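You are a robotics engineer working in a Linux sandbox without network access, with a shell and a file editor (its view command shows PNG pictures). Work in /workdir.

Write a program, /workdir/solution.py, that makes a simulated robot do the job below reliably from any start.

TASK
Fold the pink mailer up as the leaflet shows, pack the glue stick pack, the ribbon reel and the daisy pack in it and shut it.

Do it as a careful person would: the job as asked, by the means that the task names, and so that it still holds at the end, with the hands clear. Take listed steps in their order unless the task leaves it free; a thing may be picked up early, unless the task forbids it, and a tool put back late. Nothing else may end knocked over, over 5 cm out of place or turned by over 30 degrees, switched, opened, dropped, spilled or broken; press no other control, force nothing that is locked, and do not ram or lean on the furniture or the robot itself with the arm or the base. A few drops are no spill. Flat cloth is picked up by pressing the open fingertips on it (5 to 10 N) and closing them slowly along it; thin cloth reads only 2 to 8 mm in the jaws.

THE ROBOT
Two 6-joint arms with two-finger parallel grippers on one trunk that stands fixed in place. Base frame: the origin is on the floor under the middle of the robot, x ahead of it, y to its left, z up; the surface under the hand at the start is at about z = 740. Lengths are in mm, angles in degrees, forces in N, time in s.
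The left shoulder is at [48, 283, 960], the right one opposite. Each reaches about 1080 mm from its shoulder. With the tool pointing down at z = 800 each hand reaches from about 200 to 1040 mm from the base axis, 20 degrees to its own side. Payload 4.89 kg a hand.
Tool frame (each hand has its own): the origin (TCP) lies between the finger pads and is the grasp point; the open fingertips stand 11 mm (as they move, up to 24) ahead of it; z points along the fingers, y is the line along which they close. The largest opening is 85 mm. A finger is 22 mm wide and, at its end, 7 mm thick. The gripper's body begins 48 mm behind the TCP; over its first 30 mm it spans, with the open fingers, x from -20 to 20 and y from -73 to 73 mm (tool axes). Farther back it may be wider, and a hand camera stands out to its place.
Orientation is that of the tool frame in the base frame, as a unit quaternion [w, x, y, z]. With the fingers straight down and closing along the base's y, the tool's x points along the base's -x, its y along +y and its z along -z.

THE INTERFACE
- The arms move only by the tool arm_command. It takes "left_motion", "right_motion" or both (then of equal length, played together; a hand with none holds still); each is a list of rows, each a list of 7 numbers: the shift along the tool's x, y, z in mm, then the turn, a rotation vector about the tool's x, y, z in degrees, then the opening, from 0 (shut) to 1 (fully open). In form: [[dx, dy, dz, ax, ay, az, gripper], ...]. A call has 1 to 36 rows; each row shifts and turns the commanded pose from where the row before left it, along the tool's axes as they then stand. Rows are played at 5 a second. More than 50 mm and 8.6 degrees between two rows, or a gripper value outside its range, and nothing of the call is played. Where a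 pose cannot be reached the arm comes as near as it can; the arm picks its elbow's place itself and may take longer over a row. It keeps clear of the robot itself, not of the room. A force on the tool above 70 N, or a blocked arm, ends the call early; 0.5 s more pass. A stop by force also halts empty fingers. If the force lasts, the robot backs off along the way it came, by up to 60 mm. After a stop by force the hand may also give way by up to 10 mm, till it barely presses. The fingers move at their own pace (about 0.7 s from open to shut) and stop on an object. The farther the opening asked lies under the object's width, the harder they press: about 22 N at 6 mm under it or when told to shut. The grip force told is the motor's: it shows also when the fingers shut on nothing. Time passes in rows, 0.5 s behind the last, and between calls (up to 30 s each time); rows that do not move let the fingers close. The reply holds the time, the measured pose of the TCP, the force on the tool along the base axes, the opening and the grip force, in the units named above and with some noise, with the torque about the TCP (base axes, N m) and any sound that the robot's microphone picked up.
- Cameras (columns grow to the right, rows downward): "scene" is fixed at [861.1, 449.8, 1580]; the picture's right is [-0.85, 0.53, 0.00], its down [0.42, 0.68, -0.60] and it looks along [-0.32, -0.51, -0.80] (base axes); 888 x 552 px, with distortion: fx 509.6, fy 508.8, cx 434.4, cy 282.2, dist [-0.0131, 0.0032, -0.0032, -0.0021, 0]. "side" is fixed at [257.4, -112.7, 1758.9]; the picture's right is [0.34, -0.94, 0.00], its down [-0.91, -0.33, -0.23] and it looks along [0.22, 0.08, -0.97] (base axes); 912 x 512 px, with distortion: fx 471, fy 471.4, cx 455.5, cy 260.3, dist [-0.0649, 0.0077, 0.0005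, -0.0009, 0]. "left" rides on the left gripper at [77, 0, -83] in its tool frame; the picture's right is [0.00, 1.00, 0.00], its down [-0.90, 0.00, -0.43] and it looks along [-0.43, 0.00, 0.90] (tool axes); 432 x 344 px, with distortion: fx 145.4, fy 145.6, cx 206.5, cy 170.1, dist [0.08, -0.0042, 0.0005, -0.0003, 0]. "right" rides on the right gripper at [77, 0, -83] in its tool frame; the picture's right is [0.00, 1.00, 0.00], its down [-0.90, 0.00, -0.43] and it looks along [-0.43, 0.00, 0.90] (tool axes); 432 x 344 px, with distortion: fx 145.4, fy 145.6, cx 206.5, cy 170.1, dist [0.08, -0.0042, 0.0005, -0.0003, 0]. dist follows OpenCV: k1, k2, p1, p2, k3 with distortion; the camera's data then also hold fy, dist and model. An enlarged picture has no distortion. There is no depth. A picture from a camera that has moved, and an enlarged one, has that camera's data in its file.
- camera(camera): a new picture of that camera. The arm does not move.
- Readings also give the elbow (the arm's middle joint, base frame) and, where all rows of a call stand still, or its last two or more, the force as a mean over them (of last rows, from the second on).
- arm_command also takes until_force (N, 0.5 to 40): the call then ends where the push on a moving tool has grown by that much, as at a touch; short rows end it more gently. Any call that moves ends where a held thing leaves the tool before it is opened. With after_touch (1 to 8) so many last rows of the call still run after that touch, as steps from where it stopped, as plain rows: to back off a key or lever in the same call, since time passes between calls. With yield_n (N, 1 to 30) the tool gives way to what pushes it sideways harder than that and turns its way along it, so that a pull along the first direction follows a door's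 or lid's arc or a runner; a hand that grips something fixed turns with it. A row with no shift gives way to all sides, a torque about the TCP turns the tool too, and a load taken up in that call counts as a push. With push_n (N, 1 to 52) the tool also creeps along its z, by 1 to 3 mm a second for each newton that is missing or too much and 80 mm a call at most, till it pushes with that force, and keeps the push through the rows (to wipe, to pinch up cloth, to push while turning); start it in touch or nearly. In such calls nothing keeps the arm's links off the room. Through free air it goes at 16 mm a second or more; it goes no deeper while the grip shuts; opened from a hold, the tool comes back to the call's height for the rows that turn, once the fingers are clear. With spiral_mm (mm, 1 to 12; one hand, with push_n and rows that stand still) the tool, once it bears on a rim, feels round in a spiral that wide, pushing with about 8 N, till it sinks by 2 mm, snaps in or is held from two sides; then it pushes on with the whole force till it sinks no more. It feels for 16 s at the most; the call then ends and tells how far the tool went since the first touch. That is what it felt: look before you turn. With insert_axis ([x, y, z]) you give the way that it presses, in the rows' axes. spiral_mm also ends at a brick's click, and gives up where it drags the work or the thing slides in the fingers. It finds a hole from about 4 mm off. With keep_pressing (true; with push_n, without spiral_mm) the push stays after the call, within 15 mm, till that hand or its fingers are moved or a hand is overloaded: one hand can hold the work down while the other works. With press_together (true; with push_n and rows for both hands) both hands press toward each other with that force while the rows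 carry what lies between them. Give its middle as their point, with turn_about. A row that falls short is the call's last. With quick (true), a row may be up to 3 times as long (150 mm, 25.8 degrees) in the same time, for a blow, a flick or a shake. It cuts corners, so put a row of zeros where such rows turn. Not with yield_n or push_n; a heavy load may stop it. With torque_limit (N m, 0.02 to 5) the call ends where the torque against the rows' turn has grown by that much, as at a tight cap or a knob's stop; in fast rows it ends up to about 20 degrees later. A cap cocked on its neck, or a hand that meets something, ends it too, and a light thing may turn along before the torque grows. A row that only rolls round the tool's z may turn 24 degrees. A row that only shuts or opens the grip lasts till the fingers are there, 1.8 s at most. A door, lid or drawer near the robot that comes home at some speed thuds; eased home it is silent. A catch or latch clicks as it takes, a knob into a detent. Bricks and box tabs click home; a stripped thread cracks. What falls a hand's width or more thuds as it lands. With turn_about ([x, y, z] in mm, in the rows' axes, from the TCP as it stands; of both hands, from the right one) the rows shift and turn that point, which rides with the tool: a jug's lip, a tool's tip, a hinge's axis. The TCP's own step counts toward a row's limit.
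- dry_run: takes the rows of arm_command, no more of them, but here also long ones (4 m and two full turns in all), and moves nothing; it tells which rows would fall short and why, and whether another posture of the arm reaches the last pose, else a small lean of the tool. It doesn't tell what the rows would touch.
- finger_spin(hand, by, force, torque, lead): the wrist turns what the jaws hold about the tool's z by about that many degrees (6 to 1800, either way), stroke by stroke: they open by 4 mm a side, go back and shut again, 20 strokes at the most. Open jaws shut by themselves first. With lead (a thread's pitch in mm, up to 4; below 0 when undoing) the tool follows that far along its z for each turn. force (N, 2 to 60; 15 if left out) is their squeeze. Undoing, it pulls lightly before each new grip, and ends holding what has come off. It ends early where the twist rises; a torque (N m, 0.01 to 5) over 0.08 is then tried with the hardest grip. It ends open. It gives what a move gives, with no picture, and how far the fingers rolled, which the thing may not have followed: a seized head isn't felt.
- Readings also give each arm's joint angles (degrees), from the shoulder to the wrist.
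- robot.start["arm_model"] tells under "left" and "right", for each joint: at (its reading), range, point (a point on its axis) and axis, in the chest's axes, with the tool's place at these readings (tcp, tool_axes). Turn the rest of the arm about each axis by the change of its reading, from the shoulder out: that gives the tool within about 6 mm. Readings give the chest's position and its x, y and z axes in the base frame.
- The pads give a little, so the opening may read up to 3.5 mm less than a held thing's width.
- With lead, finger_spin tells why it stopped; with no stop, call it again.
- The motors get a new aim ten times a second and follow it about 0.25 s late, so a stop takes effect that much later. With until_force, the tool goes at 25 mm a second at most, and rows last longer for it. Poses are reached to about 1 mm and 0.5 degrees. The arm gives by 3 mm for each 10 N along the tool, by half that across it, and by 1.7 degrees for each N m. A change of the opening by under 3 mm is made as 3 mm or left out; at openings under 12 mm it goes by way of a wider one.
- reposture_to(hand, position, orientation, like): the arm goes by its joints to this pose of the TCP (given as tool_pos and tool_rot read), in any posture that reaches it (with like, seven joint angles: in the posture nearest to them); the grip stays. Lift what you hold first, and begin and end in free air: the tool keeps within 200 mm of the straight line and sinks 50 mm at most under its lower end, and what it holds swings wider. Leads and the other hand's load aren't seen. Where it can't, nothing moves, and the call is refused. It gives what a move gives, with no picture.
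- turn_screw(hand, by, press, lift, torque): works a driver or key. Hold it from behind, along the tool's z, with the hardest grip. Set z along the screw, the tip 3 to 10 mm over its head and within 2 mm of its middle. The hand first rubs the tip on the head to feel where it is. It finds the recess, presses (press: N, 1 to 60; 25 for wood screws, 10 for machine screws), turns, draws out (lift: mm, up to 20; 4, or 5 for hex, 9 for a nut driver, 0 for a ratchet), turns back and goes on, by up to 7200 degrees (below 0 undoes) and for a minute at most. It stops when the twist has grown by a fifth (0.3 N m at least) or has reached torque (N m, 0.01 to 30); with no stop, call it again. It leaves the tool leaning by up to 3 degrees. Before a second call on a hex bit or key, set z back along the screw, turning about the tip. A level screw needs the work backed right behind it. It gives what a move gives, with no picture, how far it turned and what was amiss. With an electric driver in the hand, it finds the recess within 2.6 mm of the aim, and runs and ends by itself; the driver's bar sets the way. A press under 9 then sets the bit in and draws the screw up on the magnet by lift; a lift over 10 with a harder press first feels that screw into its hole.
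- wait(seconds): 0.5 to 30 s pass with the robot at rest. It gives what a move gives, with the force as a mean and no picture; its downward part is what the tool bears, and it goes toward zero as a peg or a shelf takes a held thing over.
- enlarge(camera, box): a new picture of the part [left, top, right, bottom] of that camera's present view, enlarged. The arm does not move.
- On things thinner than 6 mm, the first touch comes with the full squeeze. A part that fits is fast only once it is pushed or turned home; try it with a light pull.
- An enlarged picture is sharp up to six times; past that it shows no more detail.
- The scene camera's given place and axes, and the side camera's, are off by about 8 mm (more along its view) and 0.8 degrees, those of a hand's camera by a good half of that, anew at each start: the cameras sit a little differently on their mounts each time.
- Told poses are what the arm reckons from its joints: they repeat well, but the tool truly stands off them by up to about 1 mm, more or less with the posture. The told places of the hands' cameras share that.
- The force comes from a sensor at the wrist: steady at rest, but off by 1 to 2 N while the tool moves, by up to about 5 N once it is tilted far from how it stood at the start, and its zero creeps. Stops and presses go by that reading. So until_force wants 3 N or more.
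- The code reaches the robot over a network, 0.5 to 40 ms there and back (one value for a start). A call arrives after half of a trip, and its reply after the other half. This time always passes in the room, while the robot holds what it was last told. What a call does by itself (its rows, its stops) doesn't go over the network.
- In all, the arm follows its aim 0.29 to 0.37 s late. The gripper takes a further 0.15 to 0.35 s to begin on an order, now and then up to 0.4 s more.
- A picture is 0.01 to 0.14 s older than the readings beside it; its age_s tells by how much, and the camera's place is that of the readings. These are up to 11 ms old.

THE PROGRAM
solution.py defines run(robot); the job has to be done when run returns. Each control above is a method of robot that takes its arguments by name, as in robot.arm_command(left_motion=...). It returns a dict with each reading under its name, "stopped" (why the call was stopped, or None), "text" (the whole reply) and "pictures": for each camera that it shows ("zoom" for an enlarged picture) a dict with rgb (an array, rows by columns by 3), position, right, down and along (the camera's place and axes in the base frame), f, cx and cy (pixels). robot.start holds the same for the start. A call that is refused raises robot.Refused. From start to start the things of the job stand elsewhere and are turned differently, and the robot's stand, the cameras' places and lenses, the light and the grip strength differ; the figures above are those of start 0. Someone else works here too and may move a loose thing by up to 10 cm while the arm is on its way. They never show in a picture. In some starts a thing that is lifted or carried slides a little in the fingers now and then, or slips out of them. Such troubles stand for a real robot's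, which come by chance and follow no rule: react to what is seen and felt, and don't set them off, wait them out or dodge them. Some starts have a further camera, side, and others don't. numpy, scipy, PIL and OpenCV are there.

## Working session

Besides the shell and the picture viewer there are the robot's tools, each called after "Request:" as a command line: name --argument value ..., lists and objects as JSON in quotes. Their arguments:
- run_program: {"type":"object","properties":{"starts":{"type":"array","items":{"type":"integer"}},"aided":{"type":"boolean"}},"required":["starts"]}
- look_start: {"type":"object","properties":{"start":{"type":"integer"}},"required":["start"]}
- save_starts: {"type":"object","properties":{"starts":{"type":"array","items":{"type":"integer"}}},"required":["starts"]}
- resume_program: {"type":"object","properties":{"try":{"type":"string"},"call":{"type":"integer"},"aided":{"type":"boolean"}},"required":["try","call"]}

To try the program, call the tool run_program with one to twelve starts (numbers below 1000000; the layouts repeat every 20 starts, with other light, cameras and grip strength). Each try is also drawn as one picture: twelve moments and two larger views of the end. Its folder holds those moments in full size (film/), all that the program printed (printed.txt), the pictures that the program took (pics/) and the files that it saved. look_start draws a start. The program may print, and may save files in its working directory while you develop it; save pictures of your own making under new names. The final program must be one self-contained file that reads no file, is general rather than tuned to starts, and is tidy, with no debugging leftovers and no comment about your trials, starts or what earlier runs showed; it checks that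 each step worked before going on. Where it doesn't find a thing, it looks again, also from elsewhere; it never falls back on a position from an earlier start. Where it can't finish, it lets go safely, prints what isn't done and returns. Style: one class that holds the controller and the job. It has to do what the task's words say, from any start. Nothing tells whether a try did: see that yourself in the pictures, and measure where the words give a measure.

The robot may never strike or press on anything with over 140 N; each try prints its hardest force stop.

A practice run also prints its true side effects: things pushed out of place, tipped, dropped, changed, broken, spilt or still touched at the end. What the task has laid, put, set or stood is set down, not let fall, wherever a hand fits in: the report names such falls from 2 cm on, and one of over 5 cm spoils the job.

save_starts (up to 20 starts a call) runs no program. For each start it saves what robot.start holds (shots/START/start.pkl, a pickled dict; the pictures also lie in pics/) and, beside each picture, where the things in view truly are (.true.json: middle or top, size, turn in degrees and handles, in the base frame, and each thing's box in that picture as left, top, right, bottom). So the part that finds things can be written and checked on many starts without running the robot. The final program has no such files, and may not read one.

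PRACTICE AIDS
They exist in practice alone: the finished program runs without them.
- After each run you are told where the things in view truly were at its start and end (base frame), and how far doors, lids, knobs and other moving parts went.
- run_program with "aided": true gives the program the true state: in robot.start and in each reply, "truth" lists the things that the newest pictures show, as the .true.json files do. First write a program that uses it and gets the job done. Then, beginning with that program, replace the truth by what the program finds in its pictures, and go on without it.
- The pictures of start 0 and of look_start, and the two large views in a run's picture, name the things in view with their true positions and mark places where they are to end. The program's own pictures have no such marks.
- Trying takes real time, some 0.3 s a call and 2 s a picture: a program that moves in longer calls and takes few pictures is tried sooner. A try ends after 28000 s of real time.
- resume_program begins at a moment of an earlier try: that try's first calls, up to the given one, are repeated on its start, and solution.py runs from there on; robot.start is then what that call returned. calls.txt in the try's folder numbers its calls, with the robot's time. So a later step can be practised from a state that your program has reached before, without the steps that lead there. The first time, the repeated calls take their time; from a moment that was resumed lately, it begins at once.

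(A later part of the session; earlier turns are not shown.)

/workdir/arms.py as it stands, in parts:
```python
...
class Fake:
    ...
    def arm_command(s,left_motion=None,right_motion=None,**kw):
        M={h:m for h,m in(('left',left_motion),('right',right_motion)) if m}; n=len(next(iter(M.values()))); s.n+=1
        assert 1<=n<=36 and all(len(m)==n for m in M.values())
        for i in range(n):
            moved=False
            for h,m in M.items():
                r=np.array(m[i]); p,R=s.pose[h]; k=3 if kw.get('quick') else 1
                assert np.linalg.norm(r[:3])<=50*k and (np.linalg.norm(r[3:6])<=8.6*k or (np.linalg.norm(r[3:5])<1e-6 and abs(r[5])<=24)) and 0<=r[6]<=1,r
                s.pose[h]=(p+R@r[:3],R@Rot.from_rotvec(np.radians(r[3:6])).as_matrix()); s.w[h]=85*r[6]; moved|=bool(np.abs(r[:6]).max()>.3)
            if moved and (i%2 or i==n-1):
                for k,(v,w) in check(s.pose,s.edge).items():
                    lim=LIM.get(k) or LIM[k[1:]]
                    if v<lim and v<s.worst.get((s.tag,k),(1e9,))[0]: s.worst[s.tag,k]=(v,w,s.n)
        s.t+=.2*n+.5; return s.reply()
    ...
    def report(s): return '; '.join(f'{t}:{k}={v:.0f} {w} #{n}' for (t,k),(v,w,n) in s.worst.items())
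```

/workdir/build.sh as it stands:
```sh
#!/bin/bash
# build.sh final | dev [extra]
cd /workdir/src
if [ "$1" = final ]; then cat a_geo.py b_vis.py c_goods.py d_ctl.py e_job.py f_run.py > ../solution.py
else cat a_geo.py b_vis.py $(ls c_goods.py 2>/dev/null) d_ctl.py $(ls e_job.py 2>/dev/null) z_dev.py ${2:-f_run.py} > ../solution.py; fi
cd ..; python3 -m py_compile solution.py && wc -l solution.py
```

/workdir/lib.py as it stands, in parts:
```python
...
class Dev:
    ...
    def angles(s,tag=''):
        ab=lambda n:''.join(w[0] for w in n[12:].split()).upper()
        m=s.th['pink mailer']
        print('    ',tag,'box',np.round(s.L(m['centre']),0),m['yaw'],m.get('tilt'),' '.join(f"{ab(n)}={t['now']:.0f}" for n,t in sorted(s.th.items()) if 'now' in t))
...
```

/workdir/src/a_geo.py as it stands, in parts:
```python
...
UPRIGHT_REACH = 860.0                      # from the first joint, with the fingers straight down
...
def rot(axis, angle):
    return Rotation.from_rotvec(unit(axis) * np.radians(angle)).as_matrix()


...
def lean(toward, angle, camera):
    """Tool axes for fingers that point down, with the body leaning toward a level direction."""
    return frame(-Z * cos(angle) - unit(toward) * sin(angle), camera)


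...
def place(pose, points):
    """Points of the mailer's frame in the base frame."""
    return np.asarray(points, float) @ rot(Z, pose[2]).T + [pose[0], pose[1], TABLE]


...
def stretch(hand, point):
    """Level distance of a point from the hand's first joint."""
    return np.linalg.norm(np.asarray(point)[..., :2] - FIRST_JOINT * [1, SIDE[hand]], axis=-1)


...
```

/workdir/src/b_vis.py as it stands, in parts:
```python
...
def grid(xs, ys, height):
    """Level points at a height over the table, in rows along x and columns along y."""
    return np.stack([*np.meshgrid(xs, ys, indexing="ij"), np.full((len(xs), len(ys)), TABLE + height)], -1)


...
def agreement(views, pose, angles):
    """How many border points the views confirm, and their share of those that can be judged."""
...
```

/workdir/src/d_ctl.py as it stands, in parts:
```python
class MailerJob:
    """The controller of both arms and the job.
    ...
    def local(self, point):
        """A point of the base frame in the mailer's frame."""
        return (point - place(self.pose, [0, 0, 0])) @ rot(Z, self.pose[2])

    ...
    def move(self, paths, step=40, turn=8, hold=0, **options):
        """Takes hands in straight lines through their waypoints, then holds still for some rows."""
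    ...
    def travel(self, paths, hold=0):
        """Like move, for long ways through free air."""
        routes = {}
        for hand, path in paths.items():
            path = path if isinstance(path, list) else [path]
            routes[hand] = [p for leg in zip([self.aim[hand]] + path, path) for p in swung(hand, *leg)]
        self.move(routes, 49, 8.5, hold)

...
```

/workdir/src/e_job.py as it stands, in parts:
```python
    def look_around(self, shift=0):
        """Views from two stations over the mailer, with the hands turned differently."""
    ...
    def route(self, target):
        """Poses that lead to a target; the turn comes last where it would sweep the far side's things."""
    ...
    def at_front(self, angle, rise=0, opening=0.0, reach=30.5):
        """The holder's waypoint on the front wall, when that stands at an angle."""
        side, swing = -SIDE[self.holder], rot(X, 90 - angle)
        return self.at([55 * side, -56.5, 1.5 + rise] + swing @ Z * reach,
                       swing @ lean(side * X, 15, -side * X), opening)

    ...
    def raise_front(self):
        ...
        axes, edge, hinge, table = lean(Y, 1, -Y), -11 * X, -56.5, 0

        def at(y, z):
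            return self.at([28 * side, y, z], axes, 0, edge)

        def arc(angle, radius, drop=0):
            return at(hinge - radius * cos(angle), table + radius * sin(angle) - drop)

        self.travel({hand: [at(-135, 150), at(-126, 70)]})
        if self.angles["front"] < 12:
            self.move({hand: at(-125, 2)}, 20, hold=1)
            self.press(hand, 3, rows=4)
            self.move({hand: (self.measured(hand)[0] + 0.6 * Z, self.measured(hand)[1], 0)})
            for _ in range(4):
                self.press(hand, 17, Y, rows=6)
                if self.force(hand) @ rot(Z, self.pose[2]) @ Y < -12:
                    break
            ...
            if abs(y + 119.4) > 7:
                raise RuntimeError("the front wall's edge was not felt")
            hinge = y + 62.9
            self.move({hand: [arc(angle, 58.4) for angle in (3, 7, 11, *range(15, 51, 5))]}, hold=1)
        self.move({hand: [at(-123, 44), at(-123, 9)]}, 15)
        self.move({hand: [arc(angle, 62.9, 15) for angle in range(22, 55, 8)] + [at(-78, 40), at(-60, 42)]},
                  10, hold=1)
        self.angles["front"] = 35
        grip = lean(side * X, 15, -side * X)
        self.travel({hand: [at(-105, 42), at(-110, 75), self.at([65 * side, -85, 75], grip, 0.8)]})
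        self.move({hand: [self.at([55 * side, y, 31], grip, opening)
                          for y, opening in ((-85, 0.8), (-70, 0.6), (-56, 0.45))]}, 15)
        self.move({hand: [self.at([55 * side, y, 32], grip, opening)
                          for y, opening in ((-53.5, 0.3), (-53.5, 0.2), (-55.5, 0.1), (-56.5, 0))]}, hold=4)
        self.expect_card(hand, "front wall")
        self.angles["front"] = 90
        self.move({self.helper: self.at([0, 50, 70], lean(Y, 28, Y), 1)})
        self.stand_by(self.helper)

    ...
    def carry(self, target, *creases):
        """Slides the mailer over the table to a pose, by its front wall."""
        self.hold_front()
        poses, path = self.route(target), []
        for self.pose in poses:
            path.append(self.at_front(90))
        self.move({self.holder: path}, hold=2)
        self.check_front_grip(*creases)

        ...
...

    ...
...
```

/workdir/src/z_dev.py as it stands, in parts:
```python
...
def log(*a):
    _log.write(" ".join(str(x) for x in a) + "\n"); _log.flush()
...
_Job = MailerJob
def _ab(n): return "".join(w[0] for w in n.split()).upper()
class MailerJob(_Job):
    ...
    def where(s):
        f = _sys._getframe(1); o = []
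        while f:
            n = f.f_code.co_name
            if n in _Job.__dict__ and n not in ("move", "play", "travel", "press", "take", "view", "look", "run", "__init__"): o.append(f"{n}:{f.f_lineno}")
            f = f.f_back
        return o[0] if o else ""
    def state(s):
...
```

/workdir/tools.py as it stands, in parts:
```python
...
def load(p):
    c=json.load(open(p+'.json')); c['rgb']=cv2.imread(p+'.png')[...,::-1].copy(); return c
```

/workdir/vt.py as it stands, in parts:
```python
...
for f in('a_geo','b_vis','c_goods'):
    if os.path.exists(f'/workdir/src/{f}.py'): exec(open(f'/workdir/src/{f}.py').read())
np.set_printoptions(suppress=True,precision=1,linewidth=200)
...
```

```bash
        normal = np.array([side * sin(angle), end * cos(angle), 0])
        if end > 0:
            bearing = np.interp(angle, [0, 60, 90, 160], [-35, -5, 12, 65])
            toward = np.array([side * cos(bearing), -sin(bearing), 0])
            axes = lean(toward, np.interp(angle, [70, 160], [40, 25]), toward)
            height = np.interp(angle, [0, 60, 100], [12, 16, 12])
        else:
            axes, height = lean([side, np.interp(angle, [70, 160], [0, 0.5]), 0], 15, side * X), 27
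        tip = against([95 * side, 56.5 * end, height] + 36 * along + 1.5 * normal, normal, axes, 9 - end)
        return self.at(tip + end * aside * Y - back * axes[:, 2], axes)

    def fold_ears(self, hand):
        """Sweeps both ears of a side far in, so that they spring back to about square."""
        for end, name, first, aside in ((1, "back", -45, 30), (-1, "front", 0, 22)):
            self.travel({hand: [self.on_ear(hand, end, first, back, 22) for back in (130, 70)]})
            self.move({hand: [self.on_ear(hand, end, first, 0, aside)]
                       + [self.on_ear(hand, end, angle) for angle in range(first, 166, 15)]}, 20, hold=10)
            self.move({hand: [self.on_ear(hand, end, angle) for angle in range(150, 70, -15)]
                       + [self.on_ear(hand, end, 75, 90)]}, 25)
            self.angles[f"{hand} {name} ear"] = 88

    def at_wall(self, hand, height=14, opening=0.0, tilt=0):
        """The waypoint astride the hand's side wall, with the box tipped about that wall's foot."""
        side = -SIDE[hand]
        swing, foot = rot(Y, side * tilt), side * 100 * X
        return self.at(foot + swing @ ([side * 95, -5, height] - foot), swing @ frame(-Z, -Y), opening)

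    def fold_side(self, hand, lifting):
        """Gets a finger under a side flap while the other hand lifts the mailer along a path,
        raises the flap, rolls it over the ears and clicks its tabs into the base."""
        side, other = -SIDE[hand], OTHER[hand]

        def at(x, z, tilt, opening=0.0, finger=1):
            return self.at([side * x, -5, z], lean(side * X, tilt, -Y), opening,
                           finger * side * (STROKE * opening / 2 + 3) * Y)

        def around(angle, radius, opening=0.0):
            return at(98 + radius * cos(angle), radius * sin(angle), 60, opening)

        if self.angles.get(f"{hand} outer", 0) < 25:
            self.fold_ears(hand)
            self.travel({hand: [at(250, 110, 60), at(255, 22, 60)]})
            self.move({other: lifting[1:]}, hold=1)
            if not self.pinches(other, most=11):
                raise RuntimeError("the mailer slipped from the fingers")
            self.move({hand: at(212, 22, 60)})
            self.move({other: lifting[-2::-1]})
            self.move({hand: [around(20, 112), around(32, 108), around(45, 104), around(55, 102, 0.5),
                              at(135, 92, 60, 0.5)]}, 12, 6, 1)
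        else:
            self.travel({hand: [at(230, 110, 60, 0.5, -1), at(175, 35, 60, 0.5, -1)]})
        self.move({hand: [at(115, 48, 60, 0.5, -1), at(103, 48, 60, 0.5, -1)]}, 12, 6, 1)
        self.angles.update({f"{hand} outer": 50, f"{hand} top": 57, f"{hand} inner": 35})
        self.move({hand: [at(103, z, tilt, 0.5, -1) for z, tilt in ((50, 40), (50, 20), (48, 0))]}, 12, 6, 1)
        self.move({hand: [at(103, z, 0, opening, -1)
                          for z, opening in ((40, 0.38), (30, 0.33), (20, 0.33), (14, 0.3))]}, 12, 6, 1)
        self.heard = ""
        self.move({hand: self.at_wall(hand)}, hold=4)
        for _ in range(3):
            self.move({hand: self.at_wall(hand, 20)}, hold=2)
            self.move({hand: self.at_wall(hand, 2)}, hold=3)
            if "click" in self.heard and self.pinches(hand, 6, 10.5):
                self.move({hand: self.at_wall(hand, 13)}, hold=1)
                self.angles.update({f"{hand} {part}": 90 for part in ("outer", "top", "inner")})
                return
        raise RuntimeError(f"the {hand} wall's tabs did not click home")

    def hold_wall(self, hand, height=14):
        """Pinches a finished side wall, unless it is held already."""
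        if not self.pinches(hand, 6, 10.5):
            self.travel({hand: [self.at_wall(hand, 150, 0.4), self.at_wall(hand, 95, 0.4)]})
            self.move({hand: self.at_wall(hand, height, 0.4)}, 25)
            self.move({hand: self.at_wall(hand, height)}, hold=4)
            if not self.pinches(hand, 6, 10.5):
                raise RuntimeError(f"the {hand} wall is not between the fingers")

    def first_side(self):
        self.carry(self.work_poses()[1], "back")
        self.fold_side(self.helper, [self.at_front(90 - 55 * t, 70 * t * t) for t in np.linspace(0, 1, 7)])

    def second_side(self):
        if self.pinches(self.holder):
            self.release_front(90)
            self.move({self.holder: self.at_front(90, 0, 0, 150)}, hold=1)
            self.angles["front"] = 90
        self.hold_wall(self.helper)
        self.fold_side(self.holder, [self.at_wall(self.helper, tilt=tilt) for tilt in range(0, 13, 2)])

    def flatten_tops(self):
        """Lets both side walls go and presses their tops level."""
        if any(self.pinches(hand, 6, 10.5) for hand in SIDE):
            self.move({hand: self.at_wall(hand, 14, 0.3) for hand in SIDE}, hold=3)
            self.move({hand: self.at_wall(hand, 80, 0.3) for hand in SIDE})
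        self.travel({hand: self.at_wall(hand, 90) for hand in SIDE}, 3)
        self.locate()
        self.move({hand: [self.at_wall(hand, height) for height in (70, 66, 63, 60, 57)] for hand in SIDE}, 10, hold=3)
        self.move({hand: self.at_wall(hand, 110) for hand in SIDE}, hold=1)

    # ------------------------------------------------------------ the lid

    def at_flap(self, lid, flap, opening=0.0, reach=20):
        """The helper's waypoint on the tuck flap at these angles of lid and flap."""
        side, along = -SIDE[self.helper], along_lid(lid + flap)
        return self.at(LID_HINGE + 35 * side * X + LID_LENGTH * along_lid(lid) + reach * along,
                       frame(-along, side * X), opening)

    def crease_flap(self):
        """Folds the tuck flap over and leaves the lid leaning back, out of the goods' way."""
        holder, helper = self.holder, self.helper
        self.locate("lid", "flap")
        lid, flap = self.angles["lid"], self.angles["flap"]
        self.hold_wall(holder, 25)
        above = self.at_flap(lid, flap, 0.6, 85)
        self.travel({helper: [self.at([-SIDE[helper] * 190, -20, 290], frame(-Z, -SIDE[helper] * X), 0.6), above]})
        self.move({helper: self.at_flap(lid, flap, 0.6)}, 25)
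        self.move({helper: self.at_flap(lid, flap)}, hold=4)
        self.expect_card(helper, "tuck flap")
        folding = [(-10, 10), (-20, 20), (-30, 30), (-40, 45), (-50, 65), (-55, 85), (-55, 100), (-55, 112)]
        self.move({helper: [self.at_flap(*angles) for angles in folding if angles[1] > flap]}, 20, hold=2)
        self.expect_card(helper, "tuck flap")
        self.move({helper: [self.at_flap(*angles) for angles in ((-45, 95), (-35, 75), (-24, 55))]}, 20, hold=1)
        self.angles.update(lid=-24, flap=56)
        self.move({helper: self.at_flap(-24, 55, 0.4)}, hold=3)
        self.move({helper: self.at_flap(-24, 55, 0.4, 90), holder: self.at_wall(holder, 25, 0.3)}, hold=2)
        self.move({holder: self.at_wall(holder, 95, 0.3)})
        self.stand_by()
        self.locate("lid", "flap")
        if self.angles["flap"] < 35 or self.angles["lid"] > -12:
            raise RuntimeError("the tuck flap did not keep its fold")

    def at_wing(self, hand, lid, wing, opening=0.0, back=0):
        """The waypoint on the hand's lid wing at these angles of lid and wing."""
        side, along = -SIDE[hand], along_lid(lid)
        across = side * X * cos(wing) + along_lid(lid + 90) * sin(wing)
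        body = along * cos(24) + across * sin(24)
        return self.at(LID_HINGE + 87 * side * X + 67 * along + 37 * across + back * body,
                       frame(-body, across), opening)

    def astride(self, lid, flap, on_lid, on_flap, back=0):
        """The holder's waypoint with one fingertip on the lid and one on the flap, some mm from their crease."""
        crease = LID_HINGE + LID_LENGTH * along_lid(lid)
        a = crease - on_lid * along_lid(lid) + 1.5 * along_lid(lid - 90)
        b = crease + on_flap * along_lid(lid + flap) + 1.5 * along_lid(lid + flap - 90)
        down = np.cross(X, unit(b - a))
        down *= -np.sign(down[2])
        return self.at((a + b) / 2 - back * down, frame(down, -SIDE[self.holder] * X),
                       min(1, np.linalg.norm(b - a) / STROKE))

    def leave_wing(self, hand):
        outward = -Y - SIDE[hand] * X
        self.move({hand: self.at_wing(hand, 44, 90, 0.17)}, hold=3)
        self.move({hand: self.at_wing(hand, 44, 90, 0.17, 55)}, 20)
        self.travel({hand: self.at([-SIDE[hand] * 170, -90, 170], lean(outward, 35, outward), 0.17)})

    def tuck_wings(self):
        """Folds both wings in and leans the lid forward till their lower parts are between the walls."""
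        def both(*states):
            return {hand: [self.at_wing(hand, *state) for state in states] for hand in SIDE}

        self.stand_by()
        self.locate("lid", "flap")
        lid = self.angles["lid"]
        wing = np.mean([self.angles.get(f"{hand} wing", 0) for hand in SIDE])
        self.travel(both((lid, wing, 0.6, 80)))
        self.move(both((lid, wing, 0.6)), 25)
        self.move(both((lid, wing)), hold=4)
        for hand in SIDE:
            self.expect_card(hand, f"{hand} wing")
        self.move(both(*np.linspace((lid, wing), (-5, 96), 9)[1:]), hold=1)
        self.angles.update({"left wing": 48, "right wing": 48})
        self.move(both((2, 96), (10, 96), (18, 96), (26, 96), (35, 94), (44, 91)), hold=1)
        for hand in SIDE:
            self.expect_card(hand, f"{hand} wing")

    def shut(self):
        """Takes lid and flap between the fingers, bends the flap in behind the front wall and presses the lid home."""
        hand, side = self.holder, -SIDE[self.holder]
        axes = frame(-Z, side * X)
        self.tuck_wings()
        self.leave_wing(hand)
        self.travel({hand: [self.at([side * 150, 0, 230], axes, 0.9),
                            self.astride(44, 48, 55, 30, 60), self.astride(44, 48, 55, 30, 15)]})
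        self.move({hand: self.astride(44.5, 50, 55, 30)}, 6, hold=1)
        self.leave_wing(self.helper)
        self.stand_by(self.helper)
        for stage in ([(52, 58, 55, 32), (52, 70, 57, 32), (52, 82, 60, 32), (52, 95, 62, 32), (52, 110, 65, 32)],
                      [(60, 110, 65, 32), (68, 106, 65, 30)], [(72, 80, 58, 26), (78, 45, 55, 20), (81, 35, 52, 20)]):
            self.move({hand: [self.astride(*state) for state in stage]}, 8, 4, 2)
        self.move({hand: self.shifted(hand, back=50)}, hold=2)
        self.angles.update({"lid": 75, "flap": 90, "left wing": 90, "right wing": 90})
        self.press_lid()

    def press_lid(self):
        hand = self.holder
        axes = frame(-Z, -SIDE[hand] * X)
        self.travel({hand: self.at([0, -35, 140], axes)}, 3)
        self.locate("lid")
        if self.angles["lid"] < 55:
            raise RuntimeError("the tuck flap did not go in")
        self.move({hand: self.at([0, -35, 58], axes)}, 8, until_force=12)
        reached = self.tip(hand)[2]
        self.wait(5)
        self.move({hand: self.at([0, -35, 140], axes)}, 15)
        self.stand_by()
        self.wait(5)
        self.angles["lid"] = 90
        self.locate("lid")
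        if reached > 70 or self.angles["lid"] < 84:
            raise RuntimeError("the lid does not stay shut")

    # ------------------------------------------------------------ the job

    def withdraw(self):
        """Puts back what is carried, lets everything else go and takes both hands away."""
        if self.carried and self.holds(*self.carried[:2]):
            hand, _, (position, axes, _) = self.carried
            over = position + 90 * Z, axes, self.aim[hand][2]
            self.travel({hand: [self.shifted(hand, (over[0] - self.aim[hand][0]) * Z), over]})
            self.set_down(position, axes)
        self.carried = None
        self.move({hand: self.shifted(hand, opening=max(0.3, self.aim[hand][2])) for hand in SIDE}, hold=3)
        self.move({hand: self.shifted(hand, back=70 * (self.aim[hand][0][2] < 990)) for hand in SIDE}, 20)
        self.stand_by()

    def attempt(self, step, *creases):
        """Does a step.  After a failure it withdraws, sees how these creases stand, and begins it anew."""
        for tries in range(3):
            try:
                if tries:
                    self.locate(*creases, views=self.look_around())
                    self.stand_by()
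                return step()
            except (RuntimeError, self.robot.Refused) as trouble:
                print(f"Trouble: {trouble}")
                self.withdraw()
        raise RuntimeError("three attempts failed")

    def run(self):
        steps = [
            ("finding the things", self.survey),
            ("the front wall", lambda: self.attempt(self.raise_front, "front")),
            ("the back wall", lambda: self.attempt(self.raise_back, "back", "front")),
            ("the first side wall", lambda: self.attempt(self.first_side, f"{self.helper} outer", "back", "front")),
            ("the second side wall", lambda: self.attempt(self.second_side, f"{self.holder} outer")),
            ("the walls' tops", lambda: self.attempt(self.flatten_tops)),
            ("the tuck flap", lambda: self.attempt(self.crease_flap, "lid", "flap")),
            *[(f"packing the {name}", lambda name=name: self.attempt(lambda: self.pack(name), "lid")) for name in GOODS],
            ("shutting the lid", lambda: self.attempt(self.shut, "lid", "flap", "left wing", "right wing"))]
        for index, (_, step) in enumerate(steps):
            try:
                step()
            except (RuntimeError, self.robot.Refused) as trouble:
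                print(f"Stopped: {trouble}. Not done: {', '.join(what for what, _ in steps[index:])}.")
                return
        print("The mailer is folded, packed and shut.")
EOF
cat > src/f_run.py <<'EOF'


def run(robot):
    MailerJob(robot).run()
EOF
python3 - <<'EOF'
s=open('/workdir/src/a_geo.py').read()
s=s.replace('from scipy.spatial.transform','from scipy.spatial import cKDTree\nfrom scipy.spatial.transform')
s=s.replace('LID_LENGTH = 109.6\n','''LID_LENGTH = 109.6
CREASE_RANGES = {"front": (0, 97), "back": (0, 105), "outer": (0, 97), "lid": (-40, 97), "flap": (0, 97), "wing": (0, 97)}
AROUND = ((1, 0), (0, 1), (-1, 0), (0, -1))
''')
open('/workdir/src/a_geo.py','w').write(s)
s=open('/workdir/src/c_goods.py').read()
s=s.replace('''def spot(view''','''def rim_on_table(name, pose):
    return top_outline(name)[0] @ rot(Z, pose[2])[:2, :2].T + pose[:2]


def spot(view''')
open('/workdir/src/c_goods.py','w').write(s)
EOF
./build.sh dev
python3 - <<'EOF'
exec(open('/workdir/vt.py').read())
L={}
for d in SH[:20]:
    T=truth(d); m=T['pink mailer']; pose=np.array([*m['centre'][:2],m['yaw']])
    V=[loadview(f[:-4],f.split('_')[-1][:-4]) for f in sorted(glob.glob(d+'/pics/*.png'))]
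    for v in V: v['name']='left' if v['name']!='scene' else 'x'
    near,far,free=table_top(V,pose)
    L[int(d.split('/')[-1])]=dict(pose=list(pose),near=near,far=far,goods={n:[*T[n]['centre'][:2],T[n]['yaw']] for n in GOODS if n in T})
    print(d.split('/')[-1],pose,near,far,far-near,[L[int(d.split('/')[-1])]['goods'].get(n) for n in GOODS])
json.dump(L,open('/workdir/layouts.json','w'))
for d in R_('04[23]*'):
    V=runviews(d); n=len([v for v in V if v['shot']['n']==0]); m=V[0]['shot']['truth']['pink mailer']
    r=table_top(V[n:3*n],np.array([*m['centre'][:2],m['yaw']])); print(d[-3:],r[:2],r[2].min(0),r[2].max(0))
EOF
```

```text
1312 solution.py
0 [ 522.   48. -111.] 365.0 840.0 475.0 [[681.0, 317.0, -34.0], [593.0, -387.0, 111.0], [443.0, -308.0, 139.0]]
1 [524. 143. -74.] 365.0 810.0 445.0 [[508.0, 498.0, -107.0], [530.0, -367.0, 21.0], [440.0, -73.0, -39.0]]
2 [ 546.   34. -175.] 305.0 800.0 495.0 [[509.0, 313.0, 180.0], [421.0, -427.0, 80.0], [619.0, -376.0, 85.0]]
3 [ 549. -126.  -79.] 410.0 865.0 455.0 [[639.0, 212.0, -39.0], [763.0, -290.0, 58.0], [600.0, -428.0, -52.0]]
4 [ 707. -147.  -10.] 460.0 920.0 460.0 [[600.0, 288.0, 42.0], [669.0, -322.0, 20.0], [562.0, -275.0, 92.0]]
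5 [525. -74. -25.] 355.0 860.0 505.0 [[471.0, 274.0, 81.0], [449.0, -244.0, -103.0], [652.0, -322.0, -125.0]]
6 [ 710.    9. -154.] 500.0 1000.0 500.0 [[769.0, 208.0, 13.0], [660.0, -504.0, 114.0], [709.0, -311.0, 2.0]]
7 [ 736. -194.   -6.] 505.0 1000.0 495.0 [[640.0, 143.0, 139.0], [617.0, -401.0, -20.0], [757.0, -413.0, -13.0]]
8 [ 597.  -47. -141.] 405.0 890.0 485.0 [[543.0, 299.0, 88.0], [532.0, -287.0, 69.0], [610.0, -389.0, 150.0]]
9 [716.  30.  99.] 410.0 895.0 485.0 [[545.0, 285.0, -11.0], [520.0, -181.0, 65.0], [711.0, -318.0, -34.0]]
10 [532.  94. -79.] 360.0 860.0 500.0 [[620.0, 480.0, 128.0], [684.0, -134.0, -86.0], [701.0, -304.0, 23.0]]
11 [476. -42. -75.] 375.0 860.0 485.0 [[611.0, 252.0, -122.0], [659.0, -211.0, 132.0], [559.0, -356.0, 24.0]]
12 [567. 130. -68.] 405.0 865.0 460.0 [[518.0, 485.0, 77.0], [567.0, -223.0, 177.0], [537.0, -337.0, -92.0]]
13 [528.  73. -73.] 404.0 875.0 471.0 [[628.0, 407.0, -49.0], [659.0, -320.0, -141.0], [807.0, -140.0, 93.0]]
14 [551. -69. -92.] 415.0 875.0 460.0 [[592.0, 287.0, 16.0], [499.0, -401.0, 79.0], [617.0, -387.0, 105.0]]
15 [609. -27. 121.] 400.0 890.0 490.0 [[594.0, 276.0, 127.0], [604.0, -444.0, 118.0], [651.0, -303.0, 98.0]]
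16 [ 491.  -43. -107.] 360.0 845.0 485.0 [[477.0, 254.0, -17.0], [428.0, -323.0, -149.0], [660.0, -399.0, 12.0]]
17 [581. 112. -64.] 410.0 880.0 470.0 [[634.0, 417.0, -84.0], [527.0, -158.0, -65.0], [657.0, -224.0, -34.0]]
18 [673. 109.  24.] 455.0 955.0 500.0 [[554.0, 516.0, -17.0], [574.0, -320.0, -141.0], [609.0, -175.0, 130.0]]
19 [677.  47. -72.] 495.0 1010.0 515.0 [[687.0, 349.0, 138.0], [729.0, -264.0, 59.0], [937.0, -144.0, 165.0]]
207 (np.float64(500.0), np.float64(1000.0)) [ 575. -665.] [935. 640.]
203 (np.float64(415.0), np.float64(870.0)) [ 485. -665.] [800. 610.]
205 (np.float64(360.0), np.float64(855.0)) [ 395. -620.] [785. 670.]
210 (np.float64(355.0), np.float64(875.0)) [ 425. -530.] [800. 790.]
219 (np.float64(505.0), np.float64(1005.0)) [ 575. -575.] [935. 790.]
```

```bash
cd /workdir && cat > dry2.py <<'EOF'
import sys,json,builtins; sys.path.insert(0,'/workdir'); import arms
for f in('a_geo','b_vis','c_goods','d_ctl'):
    src=open(f'/workdir/src/{f}.py').read()
    if f=='d_ctl': src+=open('/workdir/src/e_job.py').read()
    exec(compile(src,f,'exec'))
np.set_printoptions(suppress=True,precision=0,linewidth=200)
L=json.load(open('/workdir/layouts.json'))
class Dry(MailerJob):
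    def survey(s):
        l=s.l; s.pose=np.array(l['pose']); s.look_around(); s.near,s.far=l['near'],l['far']; s.goods={n:np.array(p) for n,p in l['goods'].items()}
        s.free=grid(np.arange(s.near+75,s.far-60,15),np.arange(-515,600,15),0).reshape(-1,3)[:,:2]; s.moved=[]; s.w={}
    def look(s): return []
    def locate(s,*c,views=None):
        for n in c: s.angles.setdefault(n,0)
        return 0
    def sight(s,h,n): return True
    def holds(s,h,n): return True
    def pinches(s,h,least=1.5,most=5.5):
        if s.aim[h][2]!=0: return False
        t=s.tip(h); f=sys._getframe(1).f_code.co_name
        if f in('expect_card','fold_side'): return True
        return t[2]<45 and abs(t[0])<110 and abs(t[1])<100 and (least>5)==(abs(t[0])>85)
    def take(s,r): r['heard']='click'; return MailerJob.take(s,r)
    def tip(s,h,offset=0):
        t=MailerJob.tip(s,h,offset)
        if sys._getframe(1).f_code.co_name=='raise_front': t[1]=-119.4; t[2]=0
        return t
    def put_aside(s,n,t):
        a=s.goods[n][:2].copy(); MailerJob.put_aside(s,n,t); s.moved.append(f'{n[0]}{a}>{s.goods[n][:2]}')
    def play(s,rows,o):
        f=sys._getframe(1)
        while f.f_code.co_name in('move','travel','press'): f=f.f_back
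        s.robot.tag=f.f_code.co_name
        return MailerJob.play(s,rows,o)
def one(k,l,quiet=False):
    f=arms.Fake(int(k),l['far']-460); j=Dry(f); j.l=l; j.run()
    builtins.print(k,np.array(l['pose']),j.holder[0],round(f.t),f.n,' '.join(j.moved),'\n     ',f.report())
def print(*a):
    if 'is folded' not in a[0]: builtins.print('   !!',*a)
if __name__=='__main__':
    for k in sys.argv[1:] or L: one(k,L[k])
EOF
sed -i 's/if moved and (i%2 or i==n-1):/if moved and (i%3==2 or i==n-1):/' arms.py; time python3 dry2.py 14 0
```

```text
14 [551. -69. -92.] l 436 195 d[ 617. -387.]>[ 670. -440.] g[592. 287.]>[715. 355.] 
      raise_front:arms=49 kn/kn #43; fold_side:arms=33 cam/kn #85; flatten_tops:arms=44 kn/kn #116; hold_wall:arms=46 kn/kn #118; crease_flap:arms=47 kn/kn #124; tuck_wings:arms=13 kn/kn #176; leave_wing:arms=48 kn/kn #178
0 [ 522.   48. -111.] l 435 195 r[ 593. -387.]>[ 590. -455.] g[681. 317.]>[725. 340.] 
      raise_front:arms=49 kn/kn #43; fold_side:arms=33 cam/kn #85; flatten_tops:arms=44 kn/kn #116; hold_wall:arms=46 kn/kn #118; crease_flap:arms=47 kn/kn #124; tuck_wings:arms=13 kn/kn #176; leave_wing:arms=48 kn/kn #178
real	0m11.614s
user	0m11.707s
sys	0m0.108s
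```

```bash
cd /workdir && sed -i "s/    builtins.print(k,np.array(l\['pose'\])/    f.worst={k:v for k,v in f.worst.items() if not(k[1]=='arms' and v[1] in('kn\/kn','cam\/kn','kn\/cam') and v[0]>10)}\n    builtins.print(k,np.array(l['pose'])/" dry2.py && (python3 dry2.py 1 2 3 4 5 6 7 8 9 > /tmp/d1.txt 2>&1 & python3 dry2.py 10 11 12 13 15 16 17 18 19 > /tmp/d2.txt 2>&1; wait; cat /tmp/d1.txt /tmp/d2.txt | grep -v '^ *$')
```

```text
1 [524. 143. -74.] r 443 195 r[ 530. -367.]>[ 485. -365.] d[440. -73.]>[ 695. -335.] 
2 [ 546.   34. -175.] l 428 195 d[ 619. -376.]>[ 695. -380.] g[509. 313.]>[470. 310.] 
      fold_ears:rleaf=20 cam #74; fold_ears:lleaf=20 cam #96
3 [ 549. -126.  -79.] r 448 206 d[ 600. -428.]>[ 605. -455.] r[ 763. -290.]>[ 785. -320.] g[639. 212.]>[740. 250.] 
4 [ 707. -147.  -10.] r 451 207 r[ 669. -322.]>[ 700. -365.] g[600. 288.]>[715. 295.] d[ 562. -275.]>[ 535. -455.] 
5 [525. -74. -25.] r 433 195 d[ 652. -322.]>[ 700. -335.] r[ 449. -244.]>[ 430. -260.] 
6 [ 710.    9. -154.] l 434 195 d[ 709. -311.]>[ 710. -335.] g[769. 208.]>[845. 280.] 
7 [ 736. -194.   -6.] r 428 194 r[ 617. -401.]>[ 610. -455.] g[640. 143.]>[760. 250.] 
8 [ 597.  -47. -141.] l 453 206 d[ 610. -389.]>[ 600. -455.] g[543. 299.]>[480. 415.] r[ 532. -287.]>[ 495. -290.] 
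9 [716.  30.  99.] l 429 194 g[545. 285.]>[485. 430.] r[ 520. -181.]>[ 485. -275.] 
      raise_front:lelbow=7  #41; stand_by:arms=17 w2/hand #45
10 [532.  94. -79.] r 435 195 d[ 701. -304.]>[ 705. -335.] r[ 684. -134.]>[ 495. -290.] 
11 [476. -42. -75.] r 455 207 d[ 559. -356.]>[ 495. -350.] g[611. 252.]>[720. 280.] r[ 659. -211.]>[ 720. -320.] 
12 [567. 130. -68.] r 441 196 d[ 537. -337.]>[ 495. -335.] r[ 567. -223.]>[ 705. -335.] 
13 [528.  73. -73.] r 450 207 g[628. 407.]>[644. 475.] r[ 659. -320.]>[ 704. -335.] d[ 807. -140.]>[ 809. -275.] 
15 [609. -27. 121.] l 434 195 d[ 651. -303.]>[ 700. -320.] g[594. 276.]>[475. 295.] 
16 [ 491.  -43. -107.] l 432 195 d[ 660. -399.]>[ 690. -410.] g[477. 254.]>[465. 295.] 
17 [581. 112. -64.] r 453 207 g[634. 417.]>[650. 475.] d[ 657. -224.]>[ 695. -335.] r[ 527. -158.]>[ 485. -275.] 
18 [673. 109.  24.] r 432 195 r[ 574. -320.]>[ 695. -335.] d[ 609. -175.]>[ 800. -290.] 
      raise_front:relbow=-8  #42; stand_by:relbow=5  #46
19 [677.  47. -72.] r 455 207 g[687. 349.]>[720. 355.] r[ 729. -264.]>[ 765. -305.] d[ 937. -144.]>[ 885. -260.] 
```

```bash
cd /workdir && python3 - <<'EOF'
s=open('src/e_job.py').read()
s=s.replace('''        grip = lean(side * X, 15, -side * X)
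        self.travel({hand: [at(-105, 42)''','''        grip = lean(side * X, 15, -side * X)
        if stretch(hand, place(self.pose, [130 * side, -85, 0])) > UPRIGHT_REACH + 20:
            grip = lean(side * X, -5, -side * X)
        self.travel({hand: [at(-105, 42)''')
s=s.replace('''        poses, path = self.route(target), []
        for self.pose in poses:
            path.append(self.at_front(90))
        self.move({self.holder: path}, hold=2)
''','''        position, axes, _ = self.aim[self.holder]
        path = [(place(pose, self.local(position)), rot(Z, pose[2] - self.pose[2]) @ axes, 0.0)
                for pose in self.route(target)]
        self.pose = target
        self.move({self.holder: path}, hold=2)
''')
s=s.replace("[at(-135, 150), at(-126, 70)]","[at(-126, 110), at(-126, 70)]")
open('src/e_job.py','w').write(s)
s=open('src/z_dev.py').read()
s+='''    def locate(s, *creases, views=None):
        before = s.pose.copy(); views = views or s.look(); t0 = _time.process_time(); r = "FAIL"
        try:
            r = _Job.locate(s, *creases, views=views); return r
        finally:
            a = agreement(views, s.pose, s.angles); now = {_ab(n[12:]): round(t["now"]) for n, t in s.th.items() if "now" in t}
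            log(f"  LOC {s.where()} moved {r if r == 'FAIL' else round(r, 1)} pose", s.pose, f"agree {a[0]} {a[1]:.2f}", {c: round(s.angles.get(c, 0)) for c in creases}, s.state(), f"{_time.process_time() - t0:.0f}s")
    def sight(s, hand, name):
        r = _Job.sight(s, hand, name); t = s.th.get(name)
        log("  SIGHT", name, r, s.goods[name], t and (t["centre"], t["yaw"])); return r
    def survey(s):
        _Job.survey(s); log("  SURVEY", s.pose, s.near, s.far, s.goods, s.state())
    def run(s):
        t0 = _time.time()
        try: _Job.run(s)
        finally:
            log("END t", s.reading["t"], "real", round(_time.time() - t0))
'''
s=s.replace('''"view", "look", "run", "__init__")''','''"view", "look", "run", "__init__", "locate")''')
open('src/z_dev.py','w').write(s)
EOF
python3 dry2.py 9 18; ./build.sh dev
```

```text
9 [716.  30.  99.] l 438 200 g[545. 285.]>[485. 430.] r[ 520. -181.]>[ 485. -275.] 
      raise_front:arms=37 w2/w2 #42; stand_by:arms=24 w2/hand #45
18 [673. 109.  24.] r 442 201 r[ 574. -320.]>[ 695. -335.] d[ 609. -175.]>[ 800. -290.] 
      raise_front:arms=40 hand/kn #43
1332 solution.py
```

Request:
run_program --starts '[214]' --aided true

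```text
start 214: the program ran to its end; ended at 538 s after 298 calls; force stops 0; side effects: none; picture: runs/044_start214/film.png
truly, at the start (base frame, mm): pink mailer middle [551.0, -69.0, 741.0], turned -92.0 degrees; glue stick pack middle [592.0, 287.0, 748.0], turned 16.0 degrees; pink mailer inside top [555.0, -69.0, 743.0], turned -92.0 degrees; ribbon reel middle [499.0, -401.0, 749.0], turned 79.0 degrees; daisy pack middle [617.0, -387.0, 749.0], turned 105.0 degrees; pink mailer left inner wall middle [560.0, 130.0, 741.0], turned to 0.0 degrees (shut 90.0, open 0.0); pink mailer left wall top middle [558.0, 96.0, 741.0], turned to 0.0 degrees (shut 90.0, open 0.0); pink mailer left outer wall middle [557.0, 61.0, 741.0], turned to -0.0 degrees (shut 90.0, open 0.0); pink mailer left front ear middle [470.0, 55.0, 741.0], turned to -0.0 degrees (shut 90.0, open 0.0); pink mailer left back ear middle [643.0, 48.0, 741.0], turned to 0.0 degrees (shut 90.0, open 0.0); pink mailer right inner wall middle [543.0, -268.0, 741.0], turned to 0.0 degrees (shut 90.0, open 0.0); pink mailer left lid wing middle [731.0, 34.0, 741.0], turned to 0.0 degrees (shut 90.0, open 0.0); pink mailer right wall top middle [545.0, -234.0, 741.0], turned to 0.0 degrees (shut 90.0, open 0.0); pink mailer front wall middle [464.0, -65.0, 741.0], turned to 0.0 degrees (shut 90.0, open 0.0); pink mailer back wall middle [640.0, -72.0, 741.0], turned to -0.0 degrees (shut 90.0, open 0.0); pink mailer right back ear middle [633.0, -192.0, 741.0], turned to 0.0 degrees (shut 90.0, open 0.0)
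truly, at the end (base frame, mm): pink mailer middle [565.0, -3.0, 741.0], turned -94.0 degrees; pink mailer right wall top middle [558.0, -98.0, 805.0], turned to 86.8 degrees (shut 90.0, open 0.0); pink mailer right outer wall middle [558.0, -101.0, 773.0], turned to 89.6 degrees (shut 90.0, open 0.0); pink mailer right lid wing middle [559.0, -90.0, 779.0], turned to 89.0 degrees (shut 90.0, open 0.0); pink mailer left wall top middle [572.0, 92.0, 805.0], turned to 88.9 degrees (shut 90.0, open 0.0); pink mailer left outer wall middle [573.0, 95.0, 773.0], turned to 89.6 degrees (shut 90.0, open 0.0); pink mailer left inner wall middle [572.0, 88.0, 774.0], turned to 90.5 degrees (shut 90.0, open 0.0); pink mailer left lid wing middle [573.0, 84.0, 779.0], turned to 89.0 degrees (shut 90.0, open 0.0); pink mailer front wall middle [508.0, 1.0, 773.0], turned to 89.2 degrees (shut 90.0, open 0.0); pink mailer tuck flap middle [511.0, 1.0, 772.0], turned to 88.4 degrees (shut 90.0, open 0.0); pink mailer lid middle [565.0, -3.0, 802.0], turned to 91.2 degrees (shut 90.0, open 0.0); pink mailer back wall middle [621.0, -7.0, 773.0], turned to 91.2 degrees (shut 90.0, open 0.0)
truly, parts that move: pink mailer left inner wall turns from 90 (shut) to 0 (open) degrees: 0 at the start, 0 to 109.6 on the way, 90.5 at the end; pink mailer left wall top turns from 90 (shut) to 0 (open) degrees: 0 at the start, 0 to 99.5 on the way, 88.9 at the end; pink mailer left outer wall turns from 90 (shut) to 0 (open) degrees: -0 at the start, -0.1 to 90.4 on the way, 89.6 at the end; pink mailer left front ear turns from 90 (shut) to 0 (open) degrees: -0 at the start, -0 to 162.8 on the way, 89.5 at the end; pink mailer left back ear turns from 90 (shut) to 0 (open) degrees: 0 at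 the start, -54.9 to 160.4 on the way, 89.5 at the end; pink mailer right inner wall turns from 90 (shut) to 0 (open) degrees: 0 at the start, 0 to 109.5 on the way, 92.6 at the end; pink mailer left lid wing turns from 90 (shut) to 0 (open) degrees: 0 at the start, -6.6 to 93.9 on the way, 89 at the end; pink mailer right wall top turns from 90 (shut) to 0 (open) degrees: 0 at the start, 0 to 98.6 on the way, 86.8 at the end
Trouble: the mailer does not look as it should
Trouble: right hand out of reach, approached as far as the arm can
Stopped: right hand out of reach, approached as far as the arm can. Not done: shutting the lid.
```

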